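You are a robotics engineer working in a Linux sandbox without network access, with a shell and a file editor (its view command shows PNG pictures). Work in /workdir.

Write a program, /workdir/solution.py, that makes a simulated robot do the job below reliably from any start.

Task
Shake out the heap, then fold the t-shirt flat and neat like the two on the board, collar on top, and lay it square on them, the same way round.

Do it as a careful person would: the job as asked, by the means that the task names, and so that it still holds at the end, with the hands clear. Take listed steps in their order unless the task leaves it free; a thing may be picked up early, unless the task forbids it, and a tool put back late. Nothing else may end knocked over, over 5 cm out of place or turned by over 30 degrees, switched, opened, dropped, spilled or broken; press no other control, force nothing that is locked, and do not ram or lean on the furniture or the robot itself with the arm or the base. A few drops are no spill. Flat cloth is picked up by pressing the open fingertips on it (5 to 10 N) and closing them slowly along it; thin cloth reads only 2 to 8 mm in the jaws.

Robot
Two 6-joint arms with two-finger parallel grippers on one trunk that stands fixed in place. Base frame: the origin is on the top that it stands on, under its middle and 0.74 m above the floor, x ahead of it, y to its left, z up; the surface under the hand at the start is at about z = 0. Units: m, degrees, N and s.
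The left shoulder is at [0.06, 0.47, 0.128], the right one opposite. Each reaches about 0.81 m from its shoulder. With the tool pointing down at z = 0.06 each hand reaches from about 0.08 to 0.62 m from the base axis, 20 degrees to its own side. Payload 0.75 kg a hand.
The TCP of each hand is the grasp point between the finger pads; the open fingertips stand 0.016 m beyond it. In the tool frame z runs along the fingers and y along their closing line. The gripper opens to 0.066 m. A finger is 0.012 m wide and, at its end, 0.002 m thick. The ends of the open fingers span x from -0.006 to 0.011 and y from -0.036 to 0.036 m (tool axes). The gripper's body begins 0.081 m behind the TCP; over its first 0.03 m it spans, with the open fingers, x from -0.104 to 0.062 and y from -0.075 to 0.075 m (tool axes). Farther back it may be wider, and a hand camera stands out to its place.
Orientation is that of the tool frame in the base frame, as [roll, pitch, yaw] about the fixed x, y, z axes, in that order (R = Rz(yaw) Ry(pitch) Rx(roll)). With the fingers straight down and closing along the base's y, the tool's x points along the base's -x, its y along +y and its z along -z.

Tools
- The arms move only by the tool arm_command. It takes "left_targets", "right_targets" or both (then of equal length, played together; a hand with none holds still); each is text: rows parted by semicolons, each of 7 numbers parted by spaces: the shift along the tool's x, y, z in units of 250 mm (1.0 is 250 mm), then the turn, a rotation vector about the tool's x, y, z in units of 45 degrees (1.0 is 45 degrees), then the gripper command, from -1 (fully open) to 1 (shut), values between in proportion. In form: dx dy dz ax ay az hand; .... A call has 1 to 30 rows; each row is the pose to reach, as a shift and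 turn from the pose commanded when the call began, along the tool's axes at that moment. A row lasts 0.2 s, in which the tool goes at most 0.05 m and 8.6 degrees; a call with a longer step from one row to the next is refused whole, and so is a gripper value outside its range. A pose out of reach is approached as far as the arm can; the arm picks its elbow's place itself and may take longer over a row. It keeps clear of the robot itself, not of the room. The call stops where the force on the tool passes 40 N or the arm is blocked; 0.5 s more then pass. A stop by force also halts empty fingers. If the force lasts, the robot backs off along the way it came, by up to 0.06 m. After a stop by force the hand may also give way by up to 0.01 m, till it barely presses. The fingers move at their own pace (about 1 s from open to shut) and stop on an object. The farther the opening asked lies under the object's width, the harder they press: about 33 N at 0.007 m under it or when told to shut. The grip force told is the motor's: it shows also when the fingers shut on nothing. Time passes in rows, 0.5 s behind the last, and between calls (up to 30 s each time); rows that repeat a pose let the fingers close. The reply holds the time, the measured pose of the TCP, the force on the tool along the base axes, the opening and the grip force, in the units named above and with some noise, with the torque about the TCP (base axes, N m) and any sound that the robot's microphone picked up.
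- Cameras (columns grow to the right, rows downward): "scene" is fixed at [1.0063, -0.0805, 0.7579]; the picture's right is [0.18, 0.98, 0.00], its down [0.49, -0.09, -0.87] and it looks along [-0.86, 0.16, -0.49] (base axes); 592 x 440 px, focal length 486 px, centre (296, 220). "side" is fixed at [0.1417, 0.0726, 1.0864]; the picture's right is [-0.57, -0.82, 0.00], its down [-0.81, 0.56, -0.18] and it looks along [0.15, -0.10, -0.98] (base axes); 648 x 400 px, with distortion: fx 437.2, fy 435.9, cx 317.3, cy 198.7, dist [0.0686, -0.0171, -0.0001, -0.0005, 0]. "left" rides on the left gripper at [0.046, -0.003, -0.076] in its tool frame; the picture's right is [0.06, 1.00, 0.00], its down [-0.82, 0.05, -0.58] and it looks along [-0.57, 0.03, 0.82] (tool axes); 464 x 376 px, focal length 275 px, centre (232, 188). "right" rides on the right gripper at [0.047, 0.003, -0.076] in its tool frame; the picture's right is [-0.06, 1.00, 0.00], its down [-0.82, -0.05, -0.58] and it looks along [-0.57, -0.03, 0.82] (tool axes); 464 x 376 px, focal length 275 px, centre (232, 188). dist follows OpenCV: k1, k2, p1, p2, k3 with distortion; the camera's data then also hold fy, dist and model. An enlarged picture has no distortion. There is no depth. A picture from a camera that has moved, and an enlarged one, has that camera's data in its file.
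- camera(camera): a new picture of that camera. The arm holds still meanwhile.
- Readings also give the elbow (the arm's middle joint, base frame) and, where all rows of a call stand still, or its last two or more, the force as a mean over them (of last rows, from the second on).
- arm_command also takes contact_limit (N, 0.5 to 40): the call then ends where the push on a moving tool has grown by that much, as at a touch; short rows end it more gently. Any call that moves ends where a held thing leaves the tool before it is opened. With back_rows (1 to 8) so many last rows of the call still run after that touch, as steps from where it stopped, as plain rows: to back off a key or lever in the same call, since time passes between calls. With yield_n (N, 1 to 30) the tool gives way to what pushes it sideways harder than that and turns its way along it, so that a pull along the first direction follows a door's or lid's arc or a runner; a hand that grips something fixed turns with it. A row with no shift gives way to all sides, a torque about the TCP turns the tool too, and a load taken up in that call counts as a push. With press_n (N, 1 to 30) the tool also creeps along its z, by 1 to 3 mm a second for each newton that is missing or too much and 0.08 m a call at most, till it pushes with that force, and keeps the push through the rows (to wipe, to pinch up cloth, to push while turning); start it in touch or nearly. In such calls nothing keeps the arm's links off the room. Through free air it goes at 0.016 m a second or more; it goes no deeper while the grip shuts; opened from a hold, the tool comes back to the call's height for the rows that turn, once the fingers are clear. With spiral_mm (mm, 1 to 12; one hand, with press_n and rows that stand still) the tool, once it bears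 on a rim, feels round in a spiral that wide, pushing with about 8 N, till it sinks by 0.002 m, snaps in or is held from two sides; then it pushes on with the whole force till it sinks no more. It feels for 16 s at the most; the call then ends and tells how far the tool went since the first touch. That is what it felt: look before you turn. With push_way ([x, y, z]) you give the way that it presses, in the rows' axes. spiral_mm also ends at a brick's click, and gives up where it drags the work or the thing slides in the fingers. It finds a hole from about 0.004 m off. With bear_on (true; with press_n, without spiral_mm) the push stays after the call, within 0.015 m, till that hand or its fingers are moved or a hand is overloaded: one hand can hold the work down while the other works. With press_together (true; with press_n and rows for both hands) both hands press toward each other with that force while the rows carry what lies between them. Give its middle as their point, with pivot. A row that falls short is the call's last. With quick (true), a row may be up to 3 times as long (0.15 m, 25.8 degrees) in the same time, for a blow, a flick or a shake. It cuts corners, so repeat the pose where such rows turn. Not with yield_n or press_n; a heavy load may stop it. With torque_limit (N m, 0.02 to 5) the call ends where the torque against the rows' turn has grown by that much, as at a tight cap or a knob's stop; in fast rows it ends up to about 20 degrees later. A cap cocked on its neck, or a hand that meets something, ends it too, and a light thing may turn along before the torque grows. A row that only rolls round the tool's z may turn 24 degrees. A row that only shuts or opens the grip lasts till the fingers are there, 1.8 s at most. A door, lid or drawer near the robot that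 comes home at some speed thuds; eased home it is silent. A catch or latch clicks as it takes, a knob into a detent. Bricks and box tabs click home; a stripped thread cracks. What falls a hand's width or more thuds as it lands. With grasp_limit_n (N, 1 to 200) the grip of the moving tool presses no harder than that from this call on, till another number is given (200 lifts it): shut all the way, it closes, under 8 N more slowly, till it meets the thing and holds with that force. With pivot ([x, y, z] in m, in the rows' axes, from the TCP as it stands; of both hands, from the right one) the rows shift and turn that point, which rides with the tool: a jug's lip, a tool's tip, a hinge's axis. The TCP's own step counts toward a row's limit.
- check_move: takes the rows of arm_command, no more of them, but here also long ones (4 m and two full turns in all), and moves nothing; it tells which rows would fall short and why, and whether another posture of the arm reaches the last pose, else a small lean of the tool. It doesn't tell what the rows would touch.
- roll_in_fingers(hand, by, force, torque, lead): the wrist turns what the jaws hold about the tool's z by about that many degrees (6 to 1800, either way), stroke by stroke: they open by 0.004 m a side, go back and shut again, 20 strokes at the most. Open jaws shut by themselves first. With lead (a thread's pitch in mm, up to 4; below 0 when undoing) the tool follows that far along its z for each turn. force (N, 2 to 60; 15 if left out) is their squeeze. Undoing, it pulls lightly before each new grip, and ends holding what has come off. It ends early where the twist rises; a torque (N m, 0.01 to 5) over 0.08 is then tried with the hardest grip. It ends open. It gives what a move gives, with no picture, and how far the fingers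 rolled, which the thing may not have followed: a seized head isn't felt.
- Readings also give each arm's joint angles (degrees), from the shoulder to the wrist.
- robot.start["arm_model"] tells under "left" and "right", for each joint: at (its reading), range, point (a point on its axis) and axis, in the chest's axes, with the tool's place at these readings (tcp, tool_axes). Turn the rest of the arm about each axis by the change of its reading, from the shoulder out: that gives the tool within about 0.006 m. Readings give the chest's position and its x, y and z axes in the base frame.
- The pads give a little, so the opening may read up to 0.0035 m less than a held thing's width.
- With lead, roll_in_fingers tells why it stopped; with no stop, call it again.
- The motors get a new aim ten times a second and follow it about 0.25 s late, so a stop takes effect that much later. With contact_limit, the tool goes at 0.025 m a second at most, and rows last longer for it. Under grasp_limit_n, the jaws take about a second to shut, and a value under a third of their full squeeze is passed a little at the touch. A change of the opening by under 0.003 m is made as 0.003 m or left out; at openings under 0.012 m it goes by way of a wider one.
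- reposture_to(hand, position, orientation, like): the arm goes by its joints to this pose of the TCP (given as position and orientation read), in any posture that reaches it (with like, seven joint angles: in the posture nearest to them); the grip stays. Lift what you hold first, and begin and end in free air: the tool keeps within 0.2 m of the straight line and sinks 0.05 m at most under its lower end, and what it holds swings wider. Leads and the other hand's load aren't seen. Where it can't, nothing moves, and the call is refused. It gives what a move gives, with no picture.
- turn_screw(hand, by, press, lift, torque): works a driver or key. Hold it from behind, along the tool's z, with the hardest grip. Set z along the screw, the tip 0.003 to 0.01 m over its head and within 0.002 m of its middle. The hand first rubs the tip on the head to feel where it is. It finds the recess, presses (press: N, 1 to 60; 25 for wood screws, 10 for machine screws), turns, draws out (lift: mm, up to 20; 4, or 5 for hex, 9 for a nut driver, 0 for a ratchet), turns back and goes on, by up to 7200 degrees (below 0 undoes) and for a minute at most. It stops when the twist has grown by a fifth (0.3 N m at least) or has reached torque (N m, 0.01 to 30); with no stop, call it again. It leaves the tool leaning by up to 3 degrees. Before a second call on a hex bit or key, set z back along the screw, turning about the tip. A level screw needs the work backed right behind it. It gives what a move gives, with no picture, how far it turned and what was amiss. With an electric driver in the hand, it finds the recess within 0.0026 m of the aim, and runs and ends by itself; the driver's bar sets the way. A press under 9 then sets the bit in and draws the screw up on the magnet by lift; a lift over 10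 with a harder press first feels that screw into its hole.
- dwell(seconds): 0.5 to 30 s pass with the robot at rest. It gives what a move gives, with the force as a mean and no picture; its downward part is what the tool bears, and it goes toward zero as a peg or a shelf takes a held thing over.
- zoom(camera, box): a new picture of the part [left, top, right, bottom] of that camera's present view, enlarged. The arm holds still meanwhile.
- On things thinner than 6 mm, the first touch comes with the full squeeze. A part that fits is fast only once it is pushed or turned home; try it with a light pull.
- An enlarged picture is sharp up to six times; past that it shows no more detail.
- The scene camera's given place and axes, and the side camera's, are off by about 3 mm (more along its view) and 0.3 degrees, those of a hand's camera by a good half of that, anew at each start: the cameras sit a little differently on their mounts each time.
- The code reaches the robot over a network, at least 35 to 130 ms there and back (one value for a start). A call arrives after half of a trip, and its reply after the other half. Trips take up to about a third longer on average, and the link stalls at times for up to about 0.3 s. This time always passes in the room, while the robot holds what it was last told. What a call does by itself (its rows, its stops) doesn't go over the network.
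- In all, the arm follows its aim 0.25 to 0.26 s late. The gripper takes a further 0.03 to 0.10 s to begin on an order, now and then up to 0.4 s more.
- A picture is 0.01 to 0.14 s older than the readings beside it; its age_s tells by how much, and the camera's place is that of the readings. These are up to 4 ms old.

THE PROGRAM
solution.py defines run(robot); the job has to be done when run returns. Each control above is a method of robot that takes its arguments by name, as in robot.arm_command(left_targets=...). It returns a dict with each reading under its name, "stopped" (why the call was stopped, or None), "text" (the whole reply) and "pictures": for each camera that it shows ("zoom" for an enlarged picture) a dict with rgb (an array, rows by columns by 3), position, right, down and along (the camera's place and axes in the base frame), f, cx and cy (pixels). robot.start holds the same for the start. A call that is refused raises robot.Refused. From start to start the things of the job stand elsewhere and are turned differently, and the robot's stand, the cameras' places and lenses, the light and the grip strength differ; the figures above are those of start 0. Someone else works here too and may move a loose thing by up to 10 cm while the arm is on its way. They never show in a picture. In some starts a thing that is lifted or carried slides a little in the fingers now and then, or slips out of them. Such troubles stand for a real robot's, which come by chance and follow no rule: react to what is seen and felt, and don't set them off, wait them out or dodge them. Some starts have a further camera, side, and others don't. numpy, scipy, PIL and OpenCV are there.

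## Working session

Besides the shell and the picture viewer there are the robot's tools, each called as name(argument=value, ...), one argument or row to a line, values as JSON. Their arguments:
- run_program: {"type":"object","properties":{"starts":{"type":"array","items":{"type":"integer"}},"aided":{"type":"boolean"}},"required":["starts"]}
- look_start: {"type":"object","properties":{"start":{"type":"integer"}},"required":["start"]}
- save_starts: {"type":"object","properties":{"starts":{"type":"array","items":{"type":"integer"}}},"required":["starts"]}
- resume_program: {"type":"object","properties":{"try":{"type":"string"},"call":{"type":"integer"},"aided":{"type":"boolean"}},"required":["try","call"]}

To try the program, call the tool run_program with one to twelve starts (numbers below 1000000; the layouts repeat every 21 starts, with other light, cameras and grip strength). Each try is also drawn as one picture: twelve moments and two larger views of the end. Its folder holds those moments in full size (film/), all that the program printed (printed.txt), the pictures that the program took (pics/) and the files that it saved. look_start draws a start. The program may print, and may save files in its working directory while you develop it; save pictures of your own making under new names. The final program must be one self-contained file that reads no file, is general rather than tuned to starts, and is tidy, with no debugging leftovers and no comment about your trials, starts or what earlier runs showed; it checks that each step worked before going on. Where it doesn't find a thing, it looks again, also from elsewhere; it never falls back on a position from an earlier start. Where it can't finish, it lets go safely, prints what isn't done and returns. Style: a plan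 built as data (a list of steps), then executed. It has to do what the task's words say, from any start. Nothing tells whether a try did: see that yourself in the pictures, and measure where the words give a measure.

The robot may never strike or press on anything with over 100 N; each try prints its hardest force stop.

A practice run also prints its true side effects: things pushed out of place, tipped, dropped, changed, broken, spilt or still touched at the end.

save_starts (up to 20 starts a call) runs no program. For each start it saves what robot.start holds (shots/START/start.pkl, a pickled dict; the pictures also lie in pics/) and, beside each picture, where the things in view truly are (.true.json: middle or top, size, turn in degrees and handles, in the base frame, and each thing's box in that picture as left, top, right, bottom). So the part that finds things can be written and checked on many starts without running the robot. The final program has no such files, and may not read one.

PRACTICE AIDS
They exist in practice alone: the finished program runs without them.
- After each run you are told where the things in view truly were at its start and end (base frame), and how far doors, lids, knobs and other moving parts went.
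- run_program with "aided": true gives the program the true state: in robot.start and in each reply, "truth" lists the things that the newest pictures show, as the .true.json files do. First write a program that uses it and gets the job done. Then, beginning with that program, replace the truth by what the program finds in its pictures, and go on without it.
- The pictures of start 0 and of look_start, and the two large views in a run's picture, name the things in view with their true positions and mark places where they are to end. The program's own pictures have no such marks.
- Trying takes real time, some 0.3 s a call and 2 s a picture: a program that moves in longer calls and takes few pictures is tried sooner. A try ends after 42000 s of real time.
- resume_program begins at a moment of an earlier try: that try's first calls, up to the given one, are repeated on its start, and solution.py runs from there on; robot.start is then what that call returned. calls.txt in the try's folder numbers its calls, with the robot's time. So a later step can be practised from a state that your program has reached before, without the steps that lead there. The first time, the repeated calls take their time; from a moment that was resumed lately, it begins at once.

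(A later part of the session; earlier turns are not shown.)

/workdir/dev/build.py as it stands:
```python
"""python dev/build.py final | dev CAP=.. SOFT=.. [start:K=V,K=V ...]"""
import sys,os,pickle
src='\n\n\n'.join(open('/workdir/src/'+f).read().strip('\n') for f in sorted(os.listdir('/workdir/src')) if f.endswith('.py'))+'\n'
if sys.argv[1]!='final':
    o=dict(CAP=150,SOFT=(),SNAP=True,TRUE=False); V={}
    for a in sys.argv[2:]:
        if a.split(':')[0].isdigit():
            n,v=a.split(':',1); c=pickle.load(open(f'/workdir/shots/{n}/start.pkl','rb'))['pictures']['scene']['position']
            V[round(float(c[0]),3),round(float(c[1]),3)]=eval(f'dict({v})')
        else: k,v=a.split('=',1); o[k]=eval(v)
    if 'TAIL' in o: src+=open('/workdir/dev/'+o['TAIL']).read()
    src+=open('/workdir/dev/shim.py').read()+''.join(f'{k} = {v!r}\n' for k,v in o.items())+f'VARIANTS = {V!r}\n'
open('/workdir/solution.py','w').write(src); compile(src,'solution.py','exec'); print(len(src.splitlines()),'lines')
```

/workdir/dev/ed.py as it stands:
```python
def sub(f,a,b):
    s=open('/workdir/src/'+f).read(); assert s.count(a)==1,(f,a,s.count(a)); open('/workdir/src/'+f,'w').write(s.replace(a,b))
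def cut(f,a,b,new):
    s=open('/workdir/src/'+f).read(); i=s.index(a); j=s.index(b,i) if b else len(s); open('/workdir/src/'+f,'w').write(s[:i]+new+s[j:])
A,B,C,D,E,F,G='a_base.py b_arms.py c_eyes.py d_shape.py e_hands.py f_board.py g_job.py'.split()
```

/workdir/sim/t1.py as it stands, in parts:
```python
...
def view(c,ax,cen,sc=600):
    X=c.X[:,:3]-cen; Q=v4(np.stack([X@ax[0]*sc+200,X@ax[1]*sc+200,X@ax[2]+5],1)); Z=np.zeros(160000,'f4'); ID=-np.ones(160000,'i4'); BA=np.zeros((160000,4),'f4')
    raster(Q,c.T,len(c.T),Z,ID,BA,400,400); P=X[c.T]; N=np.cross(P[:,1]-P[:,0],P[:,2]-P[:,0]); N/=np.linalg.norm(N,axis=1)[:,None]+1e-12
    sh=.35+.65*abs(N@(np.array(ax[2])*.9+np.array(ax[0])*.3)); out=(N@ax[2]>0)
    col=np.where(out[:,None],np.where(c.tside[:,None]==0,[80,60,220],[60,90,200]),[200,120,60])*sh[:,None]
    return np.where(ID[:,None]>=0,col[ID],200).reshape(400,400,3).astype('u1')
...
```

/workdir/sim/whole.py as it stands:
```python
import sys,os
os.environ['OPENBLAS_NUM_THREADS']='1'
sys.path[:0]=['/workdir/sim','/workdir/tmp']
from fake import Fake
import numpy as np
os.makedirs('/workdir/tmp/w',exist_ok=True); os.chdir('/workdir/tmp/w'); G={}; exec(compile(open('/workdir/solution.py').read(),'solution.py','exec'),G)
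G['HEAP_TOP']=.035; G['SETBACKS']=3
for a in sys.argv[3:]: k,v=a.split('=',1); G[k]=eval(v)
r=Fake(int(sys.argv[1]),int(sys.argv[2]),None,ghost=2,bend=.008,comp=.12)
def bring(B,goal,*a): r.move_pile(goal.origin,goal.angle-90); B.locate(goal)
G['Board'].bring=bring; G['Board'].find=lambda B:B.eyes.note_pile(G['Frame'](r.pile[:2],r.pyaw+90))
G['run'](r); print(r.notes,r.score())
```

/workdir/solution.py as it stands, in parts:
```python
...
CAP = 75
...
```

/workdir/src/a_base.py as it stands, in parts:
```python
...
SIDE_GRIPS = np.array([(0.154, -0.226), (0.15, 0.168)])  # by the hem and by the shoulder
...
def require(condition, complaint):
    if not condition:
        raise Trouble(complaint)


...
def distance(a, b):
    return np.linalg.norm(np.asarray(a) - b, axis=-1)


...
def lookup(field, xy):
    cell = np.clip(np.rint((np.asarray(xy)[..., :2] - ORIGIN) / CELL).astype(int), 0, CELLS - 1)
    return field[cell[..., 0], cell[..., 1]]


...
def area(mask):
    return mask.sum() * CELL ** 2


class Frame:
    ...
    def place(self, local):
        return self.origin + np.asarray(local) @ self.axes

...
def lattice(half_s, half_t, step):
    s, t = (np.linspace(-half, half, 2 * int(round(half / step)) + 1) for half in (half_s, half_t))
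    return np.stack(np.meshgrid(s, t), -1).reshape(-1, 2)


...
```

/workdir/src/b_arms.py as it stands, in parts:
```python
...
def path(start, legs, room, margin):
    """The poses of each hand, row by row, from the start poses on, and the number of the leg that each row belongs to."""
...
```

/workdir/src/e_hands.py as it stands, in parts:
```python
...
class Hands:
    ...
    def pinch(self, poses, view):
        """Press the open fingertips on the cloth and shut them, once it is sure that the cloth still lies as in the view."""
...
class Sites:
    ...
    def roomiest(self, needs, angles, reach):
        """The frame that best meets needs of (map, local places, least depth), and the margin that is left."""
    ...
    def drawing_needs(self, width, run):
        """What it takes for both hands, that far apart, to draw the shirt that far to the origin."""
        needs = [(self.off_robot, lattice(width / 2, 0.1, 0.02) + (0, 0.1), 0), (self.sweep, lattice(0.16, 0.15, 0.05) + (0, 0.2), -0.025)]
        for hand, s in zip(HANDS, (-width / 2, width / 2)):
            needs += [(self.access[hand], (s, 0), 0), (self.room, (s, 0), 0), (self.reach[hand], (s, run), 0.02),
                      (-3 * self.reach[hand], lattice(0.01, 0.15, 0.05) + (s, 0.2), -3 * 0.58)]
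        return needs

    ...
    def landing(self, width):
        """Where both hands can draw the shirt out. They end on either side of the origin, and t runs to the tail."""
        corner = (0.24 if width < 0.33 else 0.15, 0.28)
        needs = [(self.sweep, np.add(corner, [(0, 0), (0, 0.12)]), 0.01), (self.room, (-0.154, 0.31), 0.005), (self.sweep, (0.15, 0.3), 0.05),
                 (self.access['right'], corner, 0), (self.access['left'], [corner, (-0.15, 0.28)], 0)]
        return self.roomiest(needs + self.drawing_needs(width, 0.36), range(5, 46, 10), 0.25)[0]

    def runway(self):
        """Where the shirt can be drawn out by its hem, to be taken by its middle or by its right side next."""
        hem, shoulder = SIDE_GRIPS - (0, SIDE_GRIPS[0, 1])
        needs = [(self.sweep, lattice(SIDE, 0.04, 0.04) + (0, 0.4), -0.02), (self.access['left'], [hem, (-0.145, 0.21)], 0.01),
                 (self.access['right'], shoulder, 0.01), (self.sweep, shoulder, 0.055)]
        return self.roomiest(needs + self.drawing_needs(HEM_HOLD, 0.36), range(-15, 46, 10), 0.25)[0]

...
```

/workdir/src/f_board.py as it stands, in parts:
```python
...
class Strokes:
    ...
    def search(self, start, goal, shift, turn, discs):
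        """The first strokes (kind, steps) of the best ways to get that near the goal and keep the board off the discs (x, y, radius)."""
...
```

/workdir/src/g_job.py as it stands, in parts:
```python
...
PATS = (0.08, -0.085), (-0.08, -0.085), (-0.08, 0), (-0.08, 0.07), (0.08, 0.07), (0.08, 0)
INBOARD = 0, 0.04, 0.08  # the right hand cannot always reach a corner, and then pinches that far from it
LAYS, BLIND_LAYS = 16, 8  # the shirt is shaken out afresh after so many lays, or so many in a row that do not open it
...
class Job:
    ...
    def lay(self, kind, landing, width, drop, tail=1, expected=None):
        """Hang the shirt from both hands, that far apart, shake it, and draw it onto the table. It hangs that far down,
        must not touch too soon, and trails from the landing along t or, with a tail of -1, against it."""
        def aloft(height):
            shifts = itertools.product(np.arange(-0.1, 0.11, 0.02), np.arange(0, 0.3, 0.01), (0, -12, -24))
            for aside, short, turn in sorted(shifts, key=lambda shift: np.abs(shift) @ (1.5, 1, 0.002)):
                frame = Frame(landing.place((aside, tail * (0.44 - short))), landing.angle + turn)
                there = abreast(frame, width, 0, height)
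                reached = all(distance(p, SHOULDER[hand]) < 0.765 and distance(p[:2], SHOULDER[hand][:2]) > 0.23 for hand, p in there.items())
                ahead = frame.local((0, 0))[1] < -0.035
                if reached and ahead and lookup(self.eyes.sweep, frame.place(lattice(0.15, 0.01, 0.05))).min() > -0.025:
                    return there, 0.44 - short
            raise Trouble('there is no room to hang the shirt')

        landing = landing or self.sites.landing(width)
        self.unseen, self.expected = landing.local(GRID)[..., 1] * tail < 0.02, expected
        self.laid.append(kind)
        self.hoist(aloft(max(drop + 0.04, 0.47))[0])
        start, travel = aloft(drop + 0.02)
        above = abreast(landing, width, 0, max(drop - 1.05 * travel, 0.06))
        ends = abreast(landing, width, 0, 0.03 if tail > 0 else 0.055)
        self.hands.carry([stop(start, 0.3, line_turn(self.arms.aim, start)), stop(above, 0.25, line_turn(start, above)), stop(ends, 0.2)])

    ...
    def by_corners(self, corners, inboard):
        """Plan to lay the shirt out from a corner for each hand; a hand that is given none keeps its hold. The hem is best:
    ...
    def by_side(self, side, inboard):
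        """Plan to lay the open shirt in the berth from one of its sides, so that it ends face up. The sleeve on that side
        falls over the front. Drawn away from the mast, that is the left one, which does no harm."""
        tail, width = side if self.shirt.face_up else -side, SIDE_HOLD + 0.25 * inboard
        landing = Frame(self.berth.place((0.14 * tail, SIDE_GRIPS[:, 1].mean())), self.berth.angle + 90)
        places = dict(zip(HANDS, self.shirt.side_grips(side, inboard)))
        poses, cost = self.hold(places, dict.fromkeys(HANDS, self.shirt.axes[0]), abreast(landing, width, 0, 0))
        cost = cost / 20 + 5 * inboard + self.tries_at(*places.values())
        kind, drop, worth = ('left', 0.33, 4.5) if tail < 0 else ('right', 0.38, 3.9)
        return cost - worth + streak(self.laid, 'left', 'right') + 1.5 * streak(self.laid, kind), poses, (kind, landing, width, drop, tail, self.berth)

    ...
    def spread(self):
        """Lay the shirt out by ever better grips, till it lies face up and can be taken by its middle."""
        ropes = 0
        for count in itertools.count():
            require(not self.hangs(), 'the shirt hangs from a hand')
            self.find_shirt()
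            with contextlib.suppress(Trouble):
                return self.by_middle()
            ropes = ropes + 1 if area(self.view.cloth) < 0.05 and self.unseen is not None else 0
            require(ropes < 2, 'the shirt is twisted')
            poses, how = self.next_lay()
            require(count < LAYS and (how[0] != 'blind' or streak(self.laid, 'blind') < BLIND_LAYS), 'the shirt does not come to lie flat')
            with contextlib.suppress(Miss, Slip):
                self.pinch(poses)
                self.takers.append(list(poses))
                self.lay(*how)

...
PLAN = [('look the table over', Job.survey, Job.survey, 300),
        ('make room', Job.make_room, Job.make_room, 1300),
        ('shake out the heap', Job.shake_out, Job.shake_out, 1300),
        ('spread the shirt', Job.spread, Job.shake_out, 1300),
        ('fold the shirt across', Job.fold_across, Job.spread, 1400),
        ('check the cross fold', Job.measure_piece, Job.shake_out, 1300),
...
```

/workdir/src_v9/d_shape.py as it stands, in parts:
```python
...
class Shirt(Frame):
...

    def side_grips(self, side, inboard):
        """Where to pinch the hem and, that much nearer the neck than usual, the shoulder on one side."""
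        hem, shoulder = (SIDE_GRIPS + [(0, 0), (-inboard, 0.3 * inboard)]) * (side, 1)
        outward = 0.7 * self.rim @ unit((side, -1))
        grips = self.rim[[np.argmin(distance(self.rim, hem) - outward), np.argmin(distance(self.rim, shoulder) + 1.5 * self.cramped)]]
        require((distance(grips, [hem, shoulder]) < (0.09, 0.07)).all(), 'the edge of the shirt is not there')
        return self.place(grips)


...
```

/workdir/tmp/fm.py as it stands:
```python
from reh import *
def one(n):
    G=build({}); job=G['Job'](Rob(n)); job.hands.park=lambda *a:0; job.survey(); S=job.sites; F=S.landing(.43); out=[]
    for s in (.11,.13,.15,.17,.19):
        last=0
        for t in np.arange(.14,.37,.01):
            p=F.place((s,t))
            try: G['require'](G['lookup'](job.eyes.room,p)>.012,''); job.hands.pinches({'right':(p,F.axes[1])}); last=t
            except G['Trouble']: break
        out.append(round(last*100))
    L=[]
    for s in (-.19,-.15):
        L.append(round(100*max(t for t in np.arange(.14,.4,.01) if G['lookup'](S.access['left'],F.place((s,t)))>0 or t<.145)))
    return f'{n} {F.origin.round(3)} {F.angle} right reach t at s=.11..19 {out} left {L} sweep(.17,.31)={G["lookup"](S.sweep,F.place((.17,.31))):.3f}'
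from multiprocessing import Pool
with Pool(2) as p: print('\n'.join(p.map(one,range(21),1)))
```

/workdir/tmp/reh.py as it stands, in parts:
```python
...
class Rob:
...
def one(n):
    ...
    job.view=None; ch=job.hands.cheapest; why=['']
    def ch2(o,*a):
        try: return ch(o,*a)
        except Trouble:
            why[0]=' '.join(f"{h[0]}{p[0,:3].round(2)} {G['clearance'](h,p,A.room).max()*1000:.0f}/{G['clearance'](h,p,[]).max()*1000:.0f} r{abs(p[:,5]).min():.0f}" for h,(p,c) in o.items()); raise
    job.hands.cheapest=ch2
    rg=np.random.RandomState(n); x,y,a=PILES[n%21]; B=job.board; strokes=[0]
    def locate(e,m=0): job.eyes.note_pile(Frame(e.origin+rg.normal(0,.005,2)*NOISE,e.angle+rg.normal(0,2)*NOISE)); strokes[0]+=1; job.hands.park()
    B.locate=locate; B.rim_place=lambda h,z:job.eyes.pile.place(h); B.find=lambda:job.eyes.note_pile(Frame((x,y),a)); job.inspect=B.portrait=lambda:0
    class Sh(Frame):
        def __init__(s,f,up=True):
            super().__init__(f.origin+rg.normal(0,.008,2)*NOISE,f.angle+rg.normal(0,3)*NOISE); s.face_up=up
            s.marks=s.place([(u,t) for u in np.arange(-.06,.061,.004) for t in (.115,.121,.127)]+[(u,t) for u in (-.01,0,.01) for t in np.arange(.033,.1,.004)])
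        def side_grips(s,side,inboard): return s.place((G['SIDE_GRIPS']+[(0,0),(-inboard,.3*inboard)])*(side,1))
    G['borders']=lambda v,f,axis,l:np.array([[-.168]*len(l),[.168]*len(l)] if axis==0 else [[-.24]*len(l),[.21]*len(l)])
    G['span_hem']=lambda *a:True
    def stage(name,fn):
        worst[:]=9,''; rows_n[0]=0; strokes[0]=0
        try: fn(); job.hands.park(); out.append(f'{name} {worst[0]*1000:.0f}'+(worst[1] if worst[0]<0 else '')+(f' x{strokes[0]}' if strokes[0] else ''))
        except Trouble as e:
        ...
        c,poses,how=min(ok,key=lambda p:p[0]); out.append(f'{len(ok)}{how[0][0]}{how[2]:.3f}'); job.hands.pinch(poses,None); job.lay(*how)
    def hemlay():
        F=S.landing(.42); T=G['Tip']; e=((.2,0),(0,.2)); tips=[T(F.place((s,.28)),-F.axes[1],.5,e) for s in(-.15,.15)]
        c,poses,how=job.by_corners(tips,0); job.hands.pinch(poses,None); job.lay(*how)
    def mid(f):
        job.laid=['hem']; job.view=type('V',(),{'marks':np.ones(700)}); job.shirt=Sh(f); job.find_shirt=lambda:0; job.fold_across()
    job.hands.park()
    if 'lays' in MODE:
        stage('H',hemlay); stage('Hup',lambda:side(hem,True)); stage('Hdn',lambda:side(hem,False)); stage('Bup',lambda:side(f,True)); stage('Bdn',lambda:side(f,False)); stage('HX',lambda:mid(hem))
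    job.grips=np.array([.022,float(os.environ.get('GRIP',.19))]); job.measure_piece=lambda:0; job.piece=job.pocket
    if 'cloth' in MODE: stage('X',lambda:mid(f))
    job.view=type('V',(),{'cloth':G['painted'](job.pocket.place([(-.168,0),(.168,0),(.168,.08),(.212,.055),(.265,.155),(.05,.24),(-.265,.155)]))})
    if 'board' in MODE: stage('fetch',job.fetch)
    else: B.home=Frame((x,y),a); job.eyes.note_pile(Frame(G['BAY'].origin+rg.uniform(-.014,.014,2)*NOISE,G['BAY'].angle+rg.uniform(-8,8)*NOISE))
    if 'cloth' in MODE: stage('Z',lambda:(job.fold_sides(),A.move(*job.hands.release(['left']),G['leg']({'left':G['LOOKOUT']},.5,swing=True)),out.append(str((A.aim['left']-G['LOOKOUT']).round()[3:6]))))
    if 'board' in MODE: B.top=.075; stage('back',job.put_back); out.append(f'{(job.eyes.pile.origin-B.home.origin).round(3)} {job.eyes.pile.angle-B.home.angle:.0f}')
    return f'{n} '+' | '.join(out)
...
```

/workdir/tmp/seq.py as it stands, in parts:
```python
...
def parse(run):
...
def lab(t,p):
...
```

```bash
cd /workdir/tmp; cat > tr.py <<'E'
from seq import *
import collections
Cn=collections.defaultdict(collections.Counter)
for d in sorted(glob.glob('/workdir/runs/02[367]_start*')+glob.glob('/workdir/runs/019_start*')):
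    run=os.path.basename(d); TR,got,ev,W,T=parse(run); L=open(d+'/log.txt').read(); seq=[]
    for j,(n,kind) in enumerate(ev):
        if kind=='trail': seq.append(('trail','','')); continue
        a=re.search(rf'LAY n={n} t=\d+ \w+ \((?:np.float64\()?([\d.]+)',L)
        hs=[k for k in range(n+1,n+8) if 'lay/hoist' in W.get(k,'')]
        if not hs or hs[-1] not in TR: seq.append((kind,'?','')); continue
        m=hs[-1]; t=TR[m]; g=lab(t,got[m]['l'])[0]+lab(t,got[m]['r'])[0]
        same=g[0].isupper()==g[1].isupper()
        k=''.join(sorted(g.upper()))
        if k=='CH': k+='s' if same else 'd'
        seq.append((kind,k,'w' if float(a[1])>.37 else 'n'))
    for a,b in zip(seq,seq[1:]):
        if a[0] in('blind','trail'): Cn[a[1]+a[2] or 'trail'][b[1]+('*' if b[0]=='hem' else '') if b[0] in('blind','hem') else b[0]]+=1
for k,c in sorted(Cn.items(),key=lambda x:-sum(x[1].values())): print(k,sum(c.values()),dict(c.most_common()))
E
python tr.py
```

```text
trail 136 {'trail': 63, 'CHs': 17, 'HN': 16, 'CC': 11, 'CHd': 8, '-C': 8, '-H': 6, '-N': 6, 'HH': 1}
CCw 64 {'HH*': 49, 'CHs': 9, 'CHd*': 3, 'CC': 2, '-C*': 1}
CHsw 46 {'CC': 39, 'HH*': 3, 'trail': 1, '-C': 1, '-H': 1, 'CHd*': 1}
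HNw 31 {'HN': 9, 'CHs': 6, 'HH*': 4, 'trail': 3, '-N': 3, 'CHd': 2, 'CN': 1, '-H*': 1, 'HN*': 1, '--*': 1}
-Cw 19 {'CC': 6, 'HH*': 4, 'CHd': 2, 'CHd*': 2, '-C': 1, '-H': 1, 'left-': 1, 'CHs': 1, '-C*': 1}
-Nw 12 {'HN': 3, '-N': 3, '--*': 2, '-H*': 2, '-C': 1, '--': 1}
-Hw 11 {'-C': 5, 'HH*': 3, 'CHs': 2, 'CC': 1}
CHdw 10 {'CHs': 3, 'CC': 2, '-H': 1, 'right': 1, 'HH*': 1, 'CHd': 1, 'left-': 1}
CHdn 5 {'CC': 2, 'left-': 1, 'CHs': 1, '--': 1}
--n 2 {'trail': 1, '-C': 1}
CCn 1 {'CHs': 1}
--w 1 {'-C': 1}
CNn 1 {'HH*': 1}
-Cn 1 {'HH*': 1}
HHn 1 {'trail': 1}
-Hn 1 {'HH*': 1}
```

```bash
cd /workdir; cat > tmp/e23.py <<'E'
from ed import *
cut(E,"        corner = (0.24 if width","    def runway",'''        left, right = (-0.17, 0.23), (0.18, 0.23)
        needs = [(self.sweep, [(0.15, 0.3), (0.15, 0.4)], 0.02), (self.sweep, right, 0.06), (self.room, (-0.154, 0.27), 0.005),
                 (self.access['right'], right, 0), (self.access['left'], [left, right], 0)]
        return self.roomiest(needs + self.drawing_needs(width, 0.36), range(5, 46, 10), 0.25)[0]

''')
sub(G,"INBOARD = 0,","""DRAWN = dict(hem=0.06, left=0.06, right=0.12, blind=0.16)  # the higher the hands end a lay, the nearer its tail lies for the next pinch
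INBOARD = 0,""")
sub(G,"max(drop - 1.05 * travel, 0.06))","max(drop - 1.05 * travel, DRAWN[kind]))")
sub(G,"area(self.view.cloth) < 0.05 and","area(self.view.cloth) < 0.042 and")
sub(G,"self.shirt.side_grips(side, inboard)","self.shirt.side_grips(side, inboard, self.sites.access['left'])")
cut(D,"    def side_grips(self","        require((distance(grips",'''    def side_grips(self, side, inboard, access):
        """Where to pinch the hem, within a hand's access, and the shoulder on that side, that much nearer the neck than usual."""
        hem, shoulder = (SIDE_GRIPS + [(0, 0), (-inboard, 0.3 * inboard)]) * (side, 1)
        costs = (lookup(access, self.place(self.rim)) < 0) - self.rim @ (0.5 * side, -0.8), 1.5 * self.cramped
        grips = self.rim[[np.argmin(distance(self.rim, ideal) + cost) for ideal, cost in zip((hem, shoulder), costs)]]
''')
E
PYTHONPATH=dev python tmp/e23.py; python dev/build.py dev CAP=75 >/dev/null; cd tmp; sed -i 's/def side_grips(s,side,inboard):/def side_grips(s,side,inboard,*a):/; s/F.place((s,.28))/F.place((s,.23))/' reh.py; sed -i 's/np.arange(.14,.37,.01)/np.arange(.14,.31,.01)/' fm.py; python fm.py; MODE="lays cloth" python reh.py 2>&1 | grep -o "^[0-9]* \|FAIL[^|]*" | tr '\n' ' '
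```

```text
0 [0.063 0.023] 25 right reach t at s=.11..19 [30, 30, 30, 30, 30] left [33, 34] sweep(.17,.31)=0.090
1 [0.068 0.043] 19 right reach t at s=.11..19 [30, 30, 30, 30, 30] left [31, 33] sweep(.17,.31)=0.073
2 [0.058 0.042] 15 right reach t at s=.11..19 [30, 30, 30, 30, 30] left [30, 33] sweep(.17,.31)=0.075
3 [0.113 0.028] 28 right reach t at s=.11..19 [30, 30, 30, 30, 30] left [30, 31] sweep(.17,.31)=0.142
4 [0.11 0.02] 32 right reach t at s=.11..19 [30, 30, 30, 30, 30] left [31, 32] sweep(.17,.31)=0.154
5 [0.125 0.04 ] 32 right reach t at s=.11..19 [30, 30, 30, 30, 0] left [28, 29] sweep(.17,.31)=0.118
6 [0.113 0.028] 28 right reach t at s=.11..19 [30, 30, 30, 30, 30] left [29, 30] sweep(.17,.31)=0.163
7 [0.12  0.035] 31 right reach t at s=.11..19 [30, 30, 30, 30, 30] left [29, 29] sweep(.17,.31)=0.140
8 [0.05  0.048] 15 right reach t at s=.11..19 [30, 30, 30, 30, 30] left [31, 34] sweep(.17,.31)=0.048
9 [0.128 0.04 ] 32 right reach t at s=.11..19 [30, 30, 30, 30, 30] left [28, 29] sweep(.17,.31)=0.135
10 [0.14 0.05] 32 right reach t at s=.11..19 [30, 30, 30, 25, 0] left [27, 28] sweep(.17,.31)=0.122
11 [0.115 0.033] 31 right reach t at s=.11..19 [30, 30, 30, 30, 30] left [29, 30] sweep(.17,.31)=0.144
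12 [0.14  0.057] 32 right reach t at s=.11..19 [30, 30, 30, 24, 0] left [26, 27] sweep(.17,.31)=0.125
13 [0.073 0.023] 25 right reach t at s=.11..19 [30, 30, 30, 30, 30] left [33, 34] sweep(.17,.31)=0.117
14 [0.065 0.037] 18 right reach t at s=.11..19 [30, 30, 30, 30, 30] left [31, 33] sweep(.17,.31)=0.078
15 [0.07  0.027] 19 right reach t at s=.11..19 [30, 30, 30, 30, 30] left [31, 33] sweep(.17,.31)=0.112
16 [0.125 0.04 ] 32 right reach t at s=.11..19 [30, 30, 30, 30, 30] left [28, 29] sweep(.17,.31)=0.124
17 [0.14  0.055] 31 right reach t at s=.11..19 [30, 30, 30, 30, 0] left [26, 27] sweep(.17,.31)=0.137
18 [0.128 0.05 ] 32 right reach t at s=.11..19 [30, 30, 30, 25, 0] left [28, 29] sweep(.17,.31)=0.118
19 [0.133 0.06 ] 28 right reach t at s=.11..19 [30, 30, 30, 30, 30] left [25, 26] sweep(.17,.31)=0.125
20 [0.103 0.015] 35 right reach t at s=.11..19 [30, 30, 30, 30, 30] left [32, 33] sweep(.17,.31)=0.120
0  1  2  3  4  5  6  7  8  9  10  11  12  13  14  15  16  17  18  19  20  
```

```bash
cd /workdir; cat > tmp/e24.py <<'E'
from ed import *
sub(E,"(self.sweep, right, 0.06)","(self.sweep, lattice(0.01, 0.08, 0.04) + right - (0, 0.08), 0.035)")
E
PYTHONPATH=dev python tmp/e24.py; python dev/build.py dev CAP=75 >/dev/null; cd tmp; python fm.py; cat sites3.py | head -30
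```

```text
0 [0.063 0.028] 21 right reach t at s=.11..19 [30, 30, 30, 30, 30] left [32, 34] sweep(.17,.31)=0.070
1 [0.078 0.043] 18 right reach t at s=.11..19 [30, 30, 30, 30, 30] left [30, 32] sweep(.17,.31)=0.064
2 [0.068 0.037] 15 right reach t at s=.11..19 [30, 30, 30, 30, 30] left [30, 32] sweep(.17,.31)=0.065
3 [0.068 0.038] 18 right reach t at s=.11..19 [30, 30, 30, 30, 30] left [31, 33] sweep(.17,.31)=0.090
4 [0.08  0.015] 28 right reach t at s=.11..19 [30, 30, 30, 30, 30] left [33, 34] sweep(.17,.31)=0.118
5 [0.105 0.04 ] 29 right reach t at s=.11..19 [30, 30, 30, 28, 15] left [29, 30] sweep(.17,.31)=0.092
6 [0.073 0.038] 18 right reach t at s=.11..19 [30, 30, 30, 30, 30] left [30, 32] sweep(.17,.31)=0.104
7 [0.095 0.03 ] 28 right reach t at s=.11..19 [30, 30, 30, 30, 30] left [30, 31] sweep(.17,.31)=0.109
8 [0.105 0.013] 32 right reach t at s=.11..19 [30, 30, 30, 30, 30] left [32, 33] sweep(.17,.31)=0.102
9 [0.103 0.035] 28 right reach t at s=.11..19 [30, 30, 30, 30, 30] left [30, 31] sweep(.17,.31)=0.100
10 [0.125 0.045] 32 right reach t at s=.11..19 [30, 30, 30, 26, 0] left [28, 29] sweep(.17,.31)=0.111
11 [0.11  0.048] 25 right reach t at s=.11..19 [30, 30, 30, 30, 30] left [28, 29] sweep(.17,.31)=0.122
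12 [0.13  0.067] 28 right reach t at s=.11..19 [30, 30, 30, 24, 0] left [25, 26] sweep(.17,.31)=0.107
13 [0.068 0.023] 22 right reach t at s=.11..19 [30, 30, 30, 30, 30] left [33, 35] sweep(.17,.31)=0.099
14 [0.08  0.032] 19 right reach t at s=.11..19 [30, 30, 30, 30, 30] left [30, 32] sweep(.17,.31)=0.070
15 [0.07  0.022] 15 right reach t at s=.11..19 [30, 30, 30, 30, 30] left [31, 33] sweep(.17,.31)=0.089
16 [0.09 0.03] 28 right reach t at s=.11..19 [30, 30, 30, 30, 30] left [31, 32] sweep(.17,.31)=0.084
17 [0.09 0.04] 28 right reach t at s=.11..19 [30, 30, 30, 30, 14] left [30, 31] sweep(.17,.31)=0.083
18 [0.118 0.065] 25 right reach t at s=.11..19 [30, 30, 30, 26, 0] left [26, 27] sweep(.17,.31)=0.089
19 [0.063 0.035] 25 right reach t at s=.11..19 [30, 30, 30, 30, 18] left [32, 33] sweep(.17,.31)=0.059
20 [0.083 0.025] 28 right reach t at s=.11..19 [30, 30, 30, 30, 30] left [32, 33] sweep(.17,.31)=0.083
import sys; sys.path[:0]=['/workdir/sim']
from reh import *
import cv2
from util import tile
def draw(n):
    G=build(eval(os.environ.get('OVER','{}'))); job=G['Job'](Rob(n)); job.hands.park=lambda *a:0; job.survey(); S=job.sites; Frame=G['Frame']
    p=job.eyes.robot.start['pictures']['scene']; px=int(os.environ.get('PX',390)); c=(.17,.05); w=.9
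    k=(np.arange(px)+.5)/px*w; P=np.stack(np.meshgrid(c[0]+w/2-k,c[1]+w/2-k,indexing='ij'),-1)
    im=np.zeros((px,px,3),'u1')
    for cam in('scene','side'):
        p=job.eyes.robot.start['pictures'][cam]; u,v=G['project'](p,G['raised'](P,0)); ok=(u>0)&(v>0)&(u<p['rgb'].shape[1]-1)&(v<p['rgb'].shape[0]-1)
        im[ok]=cv2.remap(p['rgb'],u.astype('f4'),v.astype('f4'),1)[ok]
    r=G['lookup'](job.eyes.room,P); im[abs(r)<.002]=(0,0,0); im[abs(G['lookup'](S.access['right'],P))<.002]=(0,0,255)
    to=lambda q:np.stack([(c[1]+w/2-q[:,1])/w*px,(c[0]+w/2-q[:,0])/w*px],1).astype(np.int32)
    half=np.array([(0,-.24),(.168,-.24),(.168,.06),(.212,.035),(.265,.135),(.168,.185),(.054,.22),(0,.2)]); T=np.vstack([half,half[::-1]*(-1,1)])
    L=S.landing(.5)
    for f,col,pts in[(Frame(job.runway.place((0,.226)),job.runway.angle),(0,200,0),T),(job.berth,(255,255,0),T),(job.pocket,(255,0,255),np.maximum(T+(0,.01),(-1,0))),(L,(0,255,255),np.array([(-.25,0),(.25,0),(.168,.1),(.168,.33),(-.168,.33),(-.168,.1)]))]:
        cv2.polylines(im,[to(f.place(pts))],True,col,1)
    cv2.putText(im,str(n),(3,18),0,.7,(255,0,0),2); return im
if __name__=='__main__':
    from multiprocessing import Pool
    with Pool(2) as p: ims=p.map(draw,[int(a) for a in sys.argv[1:]])
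    cv2.imwrite('o.png',tile(ims,int(os.environ.get('N',4)))[...,::-1])
```

```bash
cd /workdir; cat > tmp/e25.py <<'E'
from ed import *
sub(E,"-3 * 0.58)]","-3 * 0.62)]")
E
PYTHONPATH=dev python tmp/e25.py; python dev/build.py dev CAP=75 >/dev/null; cd tmp; python fm.py; sed -i 's/S.landing(.5)/S.landing(.43)/; s/(-.25,0),(.25,0),(.168,.1),(.168,.33),(-.168,.33),(-.168,.1)/(-.215,0),(.215,0),(.168,.05),(.168,.24),(-.168,.24),(-.168,.05)/' sites3.py; N=3 PX=420 python sites3.py 10 12 18 19 0 6
```

```text
0 [0.063 0.043] 22 right reach t at s=.11..19 [30, 30, 30, 30, 30] left [31, 33] sweep(.17,.31)=0.090
1 [0.073 0.043] 18 right reach t at s=.11..19 [30, 30, 30, 30, 30] left [30, 32] sweep(.17,.31)=0.066
2 [0.068 0.037] 15 right reach t at s=.11..19 [30, 30, 30, 30, 30] left [30, 32] sweep(.17,.31)=0.065
3 [0.068 0.043] 19 right reach t at s=.11..19 [30, 30, 30, 30, 30] left [31, 33] sweep(.17,.31)=0.100
4 [0.075 0.04 ] 25 right reach t at s=.11..19 [30, 30, 30, 30, 30] left [31, 32] sweep(.17,.31)=0.125
5 [0.09  0.065] 28 right reach t at s=.11..19 [30, 30, 30, 30, 30] left [28, 30] sweep(.17,.31)=0.105
6 [0.073 0.042] 19 right reach t at s=.11..19 [30, 30, 30, 30, 30] left [30, 32] sweep(.17,.31)=0.114
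7 [0.08  0.045] 28 right reach t at s=.11..19 [30, 30, 30, 30, 30] left [30, 31] sweep(.17,.31)=0.121
8 [0.06  0.043] 22 right reach t at s=.11..19 [30, 30, 30, 30, 30] left [32, 33] sweep(.17,.31)=0.080
9 [0.063 0.05 ] 25 right reach t at s=.11..19 [30, 30, 30, 30, 30] left [31, 32] sweep(.17,.31)=0.091
10 [0.035 0.07 ] 19 right reach t at s=.11..19 [30, 30, 30, 30, 30] left [31, 33] sweep(.17,.31)=0.041
11 [0.075 0.053] 25 right reach t at s=.11..19 [30, 30, 30, 30, 30] left [30, 31] sweep(.17,.31)=0.116
12 [0.08  0.072] 28 right reach t at s=.11..19 [30, 30, 30, 30, 28] left [28, 30] sweep(.17,.31)=0.088
13 [0.063 0.032] 22 right reach t at s=.11..19 [30, 30, 30, 30, 30] left [33, 34] sweep(.17,.31)=0.110
14 [0.07  0.037] 18 right reach t at s=.11..19 [30, 30, 30, 30, 30] left [30, 32] sweep(.17,.31)=0.075
15 [0.07  0.022] 15 right reach t at s=.11..19 [30, 30, 30, 30, 30] left [31, 33] sweep(.17,.31)=0.089
16 [0.08  0.045] 28 right reach t at s=.11..19 [30, 30, 30, 30, 30] left [30, 31] sweep(.17,.31)=0.097
17 [0.085 0.065] 28 right reach t at s=.11..19 [30, 30, 30, 30, 30] left [29, 30] sweep(.17,.31)=0.106
18 [0.068 0.075] 25 right reach t at s=.11..19 [30, 30, 30, 30, 29] left [29, 30] sweep(.17,.31)=0.081
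19 [0.088 0.065] 28 right reach t at s=.11..19 [30, 30, 30, 30, 30] left [28, 30] sweep(.17,.31)=0.112
20 [0.078 0.045] 28 right reach t at s=.11..19 [30, 30, 30, 30, 30] left [30, 31] sweep(.17,.31)=0.102
```

View /workdir/tmp/o.png

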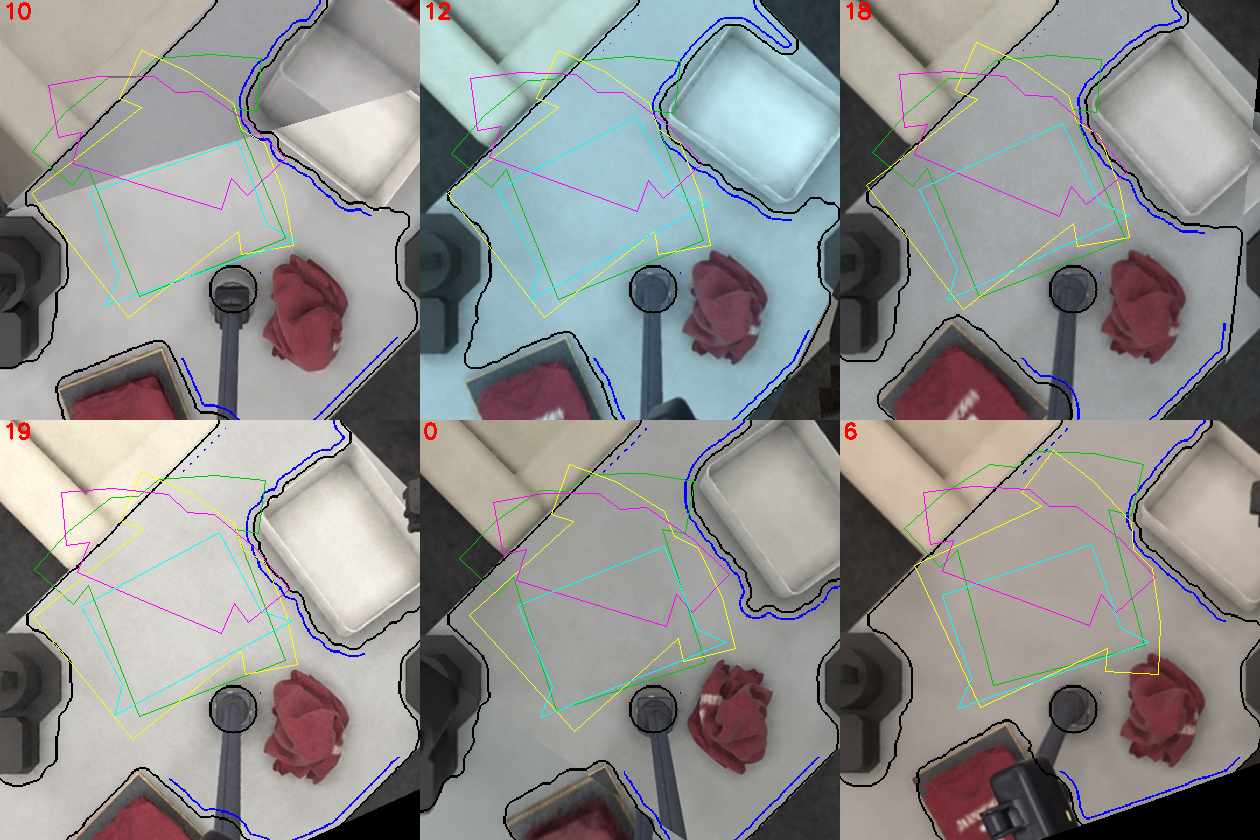

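```bash
cd /workdir/tmp; python - <<'E'
s=open('reh.py').read()
if 'blindlay' not in s:
    s=s.replace("    def mid(f):","""    def blindlay(w):
        F=S.landing(.43); T=G['Tip']; e=((.1,0),(0,.1)); tips=[T(F.place((s,.2)),-F.axes[1],.5,e) for s in(-.15,.12)]; G['span_hem']=lambda *a:False
        c,poses,how=job.by_corners(tips,0); G['span_hem']=lambda *a:True; job.hands.pinch(poses,None); job.lay('blind',None,w,.39 if w>.42 else .49)
    def mid(f):""").replace("stage('H',hemlay);","stage('b43',lambda:blindlay(.43)); stage('b35',lambda:blindlay(.35)); stage('H',hemlay);")
    open('reh.py','w').write(s)
E
MODE="lays" python reh.py 2>&1 | sed 's/\[[a-z_]*, [a-z_]*\]//g' | cut -c1-200; MODE="cloth board" python reh.py 2>&1 | grep -o "^[0-9]* \|FAIL[^|]*" | tr '\n' ' '; cd ..; timeout 500 python sim/whole.py 2 1 "SOFT=('measure_piece','inspect')" 2>&1 | tail -12 | cut -c1-200
```

```text
0 b43 9 | b35 9 | H 6 | 3r0.378 | Hup 11 | 3l0.378 | Hdn 13 | 6l0.378 | Bup 13 | 6l0.378 | Bdn 13 | HX 20
1 b43 13 | b35 16 | H 14 | 3r0.378 | Hup 7 | 3l0.378 | Hdn 1 | 6l0.378 | Bup 1 | 3l0.378 | Bdn 1 | HX 9
2 b43 19 | b35 16 | H 20 | 3r0.378 | Hup 4 | 3l0.378 | Hdn 7 | 6l0.378 | Bup 10 | 6l0.378 | Bdn 10 | HX 25
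3 b43 18 | b35 18 | H 12 | 3r0.378 | Hup 16 | 3l0.378 | Hdn 6 | 6l0.378 | Bup 6 | 6l0.378 | Bdn 6 | HX 20
4 b43 24 | b35 21 | H 18 | 3r0.378 | Hup 8 | 3l0.378 | Hdn 6 | 6l0.378 | Bup 9 | 6l0.378 | Bdn 9 | HX 11
5 b43 12 | b35 12 | H 2 | 2r0.378 | Hup 4 | 2l0.378 | Hdn 6 | 6l0.378 | Bup 6 | 6l0.378 | Bdn 17 | HX -1r:[ 0.29 -0.01  0.15][ -7   6 -40]
6 b43 15 | b35 16 | H 13 | 3r0.378 | Hup 18 | 3l0.378 | Hdn 0 | 6l0.378 | Bup 0 | 3l0.378 | Bdn 0 | HX 23
7 b43 15 | b35 15 | H 18 | 3r0.378 | Hup 15 | 3l0.378 | Hdn 4 | 6l0.378 | Bup -2r:[0.45 0.09 0.15][ 39 -24 -26] | 6l0.378 | Bdn 18 | HX 22
8 b43 10 | b35 10 | H 3 | 3r0.378 | Hup 8 | 3l0.378 | Hdn 2 | 6l0.378 | Bup 12 | 6l0.378 | Bdn 5 | HX 23
9 b43 21 | b35 19 | H 16 | 3r0.378 | Hup 7 | 3l0.378 | Hdn 5 | 6l0.378 | Bup 16 | 6l0.378 | Bdn 18 | HX 16
10 b43 8 | b35 8 | H 19 | 3r0.378 | Hup 3 | 3l0.378 | Hdn 4 | 6l0.378 | Bup -2r:[0.44 0.1  0.15][40 23 25] | 6l0.378 | Bdn 15 | HX 7
11 b43 22 | b35 19 | H 20 | 3r0.378 | Hup 3 | 3l0.378 | Hdn 10 | 6l0.378 | Bup 15 | 6l0.378 | Bdn 17 | HX 7
12 b43 10 | b35 10 | H 1 | 2r0.388 | Hup 7 | 2l0.388 | Hdn -1l:[ 0.08 -0.07  0.15][  0  18 -90] | 6l0.378 | Bup -0r:[0.42 0.09 0.17][ 33   0 -22] | 5l0.378 | Bdn 11 | HX 8
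13 b43 17 | b35 17 | H 7 | 3r0.378 | Hup 13 | 3l0.378 | Hdn -2r:[0.49 0.04 0.15][33 16 24] | 6l0.378 | Bup 10 | 6l0.378 | Bdn 10 | HX 14
14 b43 21 | b35 22 | H 22 | 3r0.378 | Hup 4 | 3l0.378 | Hdn 8 | 6l0.378 | Bup 1 | 6l0.378 | Bdn 8 | HX 24
15 b43 24 | b35 22 | H 22 | 3r0.378 | Hup 8 | 3l0.378 | Hdn -0r:[ 0.49 -0.01  0.15][22 16 34] | 6l0.378 | Bup 3 | 6l0.378 | Bdn 3 | HX 27
16 b43 15 | b35 15 | H 6 | 3r0.378 | Hup -1r:[0.48 0.03 0.01][18  0  0] | 3l0.378 | Hdn 5 | 6l0.378 | Bup 7 | 6l0.378 | Bdn 7 | HX 10
17 b43 14 | b35 14 | H 4 | 3r0.378 | Hup 10 | 2l0.378 | Hdn 15 | 6l0.378 | Bup 6 | 6l0.378 | Bdn 15 | HX -1r:[0.16 0.04 0.17][-3 18  8]
18 b43 3 | b35 5 | H 2 | 2r0.378 | Hup 4 | 2l0.378 | Hdn 6 | 3r0.378 | Bup 13 | 6l0.378 | Bdn 11 | HX 8
19 b43 13 | b35 13 | H 3 | 3r0.378 | Hup 14 | 3l0.378 | Hdn 14 | 6l0.378 | Bup 13 | 6l0.378 | Bdn 13 | HX 18
20 b43 16 | b35 16 | H 5 | 3r0.378 | Hup 15 | 3l0.378 | Hdn 15 | 6l0.378 | Bup 11 | 6l0.378 | Bdn 17 | HX -2r:[ 0.31 -0.04  0.15][-12  13 -47]
0  FAIL back n the rim bring/hitch_on   1  FAIL back n the rim bring/hitch_on   2  FAIL back n the rim bring/hitch_on   3  FAIL back n the rim bring/hitch_on   4  FAIL back n the rim bring/hitch_on   5  FAIL back n the rim bring/hitch_on   6  FAIL back n the rim bring/hitch_on   7  FAIL back n the rim bring/hitch_on   8  FAIL back n the rim bring/hitch_on   9  FAIL back n the rim bring/hitch_on   10  FAIL back n the rim bring/hitch_on   11  FAIL back n the rim bring/hitch_on   12  FAIL back n the rim bring/hitch_on l[0.21 0.09 0.  ] 40/40 r2 r[0.37 0.03 0.  ] 10/37 r47  13  FAIL back n the rim bring/hitch_on   14  FAIL back n the rim bring/hitch_on   15  FAIL back n the rim bring/hitch_on   16  FAIL back n the rim bring/hitch_on   17  FAIL back n the rim bring/hitch_on   18  FAIL back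 n the rim bring/hitch_on   19  FAIL back n the rim bring/hitch_on   20  FAIL back n the rim bring/hitch_on   soft: the shirt is not doubled square
soft: the side of the shirt is not spread
424 s: fetch the board
427 s: fold the sides under on the pile
soft: the front of the shirt does not show
soft: the shirt is not doubled square
soft: the side of the shirt is not spread
466 s: check the shirt on the pile
t=469 n=343 Could not check the shirt on the pile: the front of the shirt does not show.
Not done: check the shirt on the pile, put the board back.
t=481 calls=360 wall=1 min
[(13.4, 'JOINT JUMP left [-66.  11.  84.  -7.  73.  24.] [-66.  42.  38.  -8.  84.  27.]'), (58.9, 'JOINT JUMP right [ 50.  20.  49.   0.  12. -18.] [ 45.  20.  50.  46.  18. -62.]'), (59.1, 'JOINT JU
```

```bash
cd /workdir/tmp; sed -i "s/B.locate=locate; /B.locate=locate; B.press=lambda spot:A.move(G['leg']({'left':spot},.08),strictly=True); /" reh.py; MODE="cloth board" python reh.py 2>&1 | grep -o "^[0-9]* \|FAIL[^|]*\|fetch[^|]*\|back[^|]*" | tr '\n' ' ' | cut -c1-1500; cd ..; rm -rf src_v10; cp -r src src_v10; python dev/build.py dev CAP=150
```

```text
0  fetch 5 x3  back -34l:[stroke, move][0.11 0.19 0.01][-4 23 99] x3  1  fetch 7 x4  back -34l:[stroke, move][0.08 0.24 0.01][-1 23 93] x4  2  fetch 7 x5  back -34l:[stroke, move][0.1  0.23 0.01][-3 23 97] x4  3  fetch 8 x3  back -34l:[stroke, move][0.11 0.19 0.01][ -4  23 100] x5  4  fetch 8 x4  back -34l:[stroke, move][0.11 0.23 0.01][ -6  22 105] x4  5  fetch 8 x4  back -34l:[stroke, move][0.1  0.24 0.01][ -4  23 101] x5  6  fetch 8 x4  back -34l:[stroke, move][0.09 0.24 0.01][-2 23 95] x4  7  fetch 8 x3  back -34l:[stroke, move][0.09 0.23 0.01][-2 23 96] x3  8  fetch 6 x6  back -34l:[stroke, move][0.1  0.24 0.01][-3 23 97] x5  9  fetch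 8 x6  back -34l:[stroke, move][0.08 0.24 0.01][-2 23 94] x5  10  fetch 5 x3  back -34l:[stroke, move][0.09 0.24 0.01][-1 23 93] x3  11  fetch 8 x3  back -34l:[stroke, move][0.09 0.23 0.01][-3 23 99] x3  12  fetch 8 x3  back -34l:[stroke, move][0.11 0.23 0.01][ -6  22 105] x3  13  fetch 8 x5  back -34l:[stroke, move][0.11 0.19 0.01][-2 23 96] x6  14  fetch 8 x5  back -34l:[stroke, move][0.1  0.24 0.01][-3 23 97] x5  15  fetch 8 x4  back -34l:[stroke, move][0.09 0.23 0.01][-3 23 99] x7  16  fetch 5 x5  back -34l:[stroke, move][0.09 0.23 0.01][ -5  23 102] x6  17  fetch 8 x4  back -34l:[stroke, move][0.07 0.24 0.01][ 0 23 91] x4  18  fetch 4 x4  back -34l:[stroke, move][0.11 0.22 0.01][ -7  22 109] x4  19  fetch 8 x3  back -34l:[stroke, move][0.1  0.23 0.01][ -4  23 100] x4  20  fetch 8 x3  back -34l:[stroke, move][0.11 0.23 0.01][ -5  22 103]
1720 lines
```

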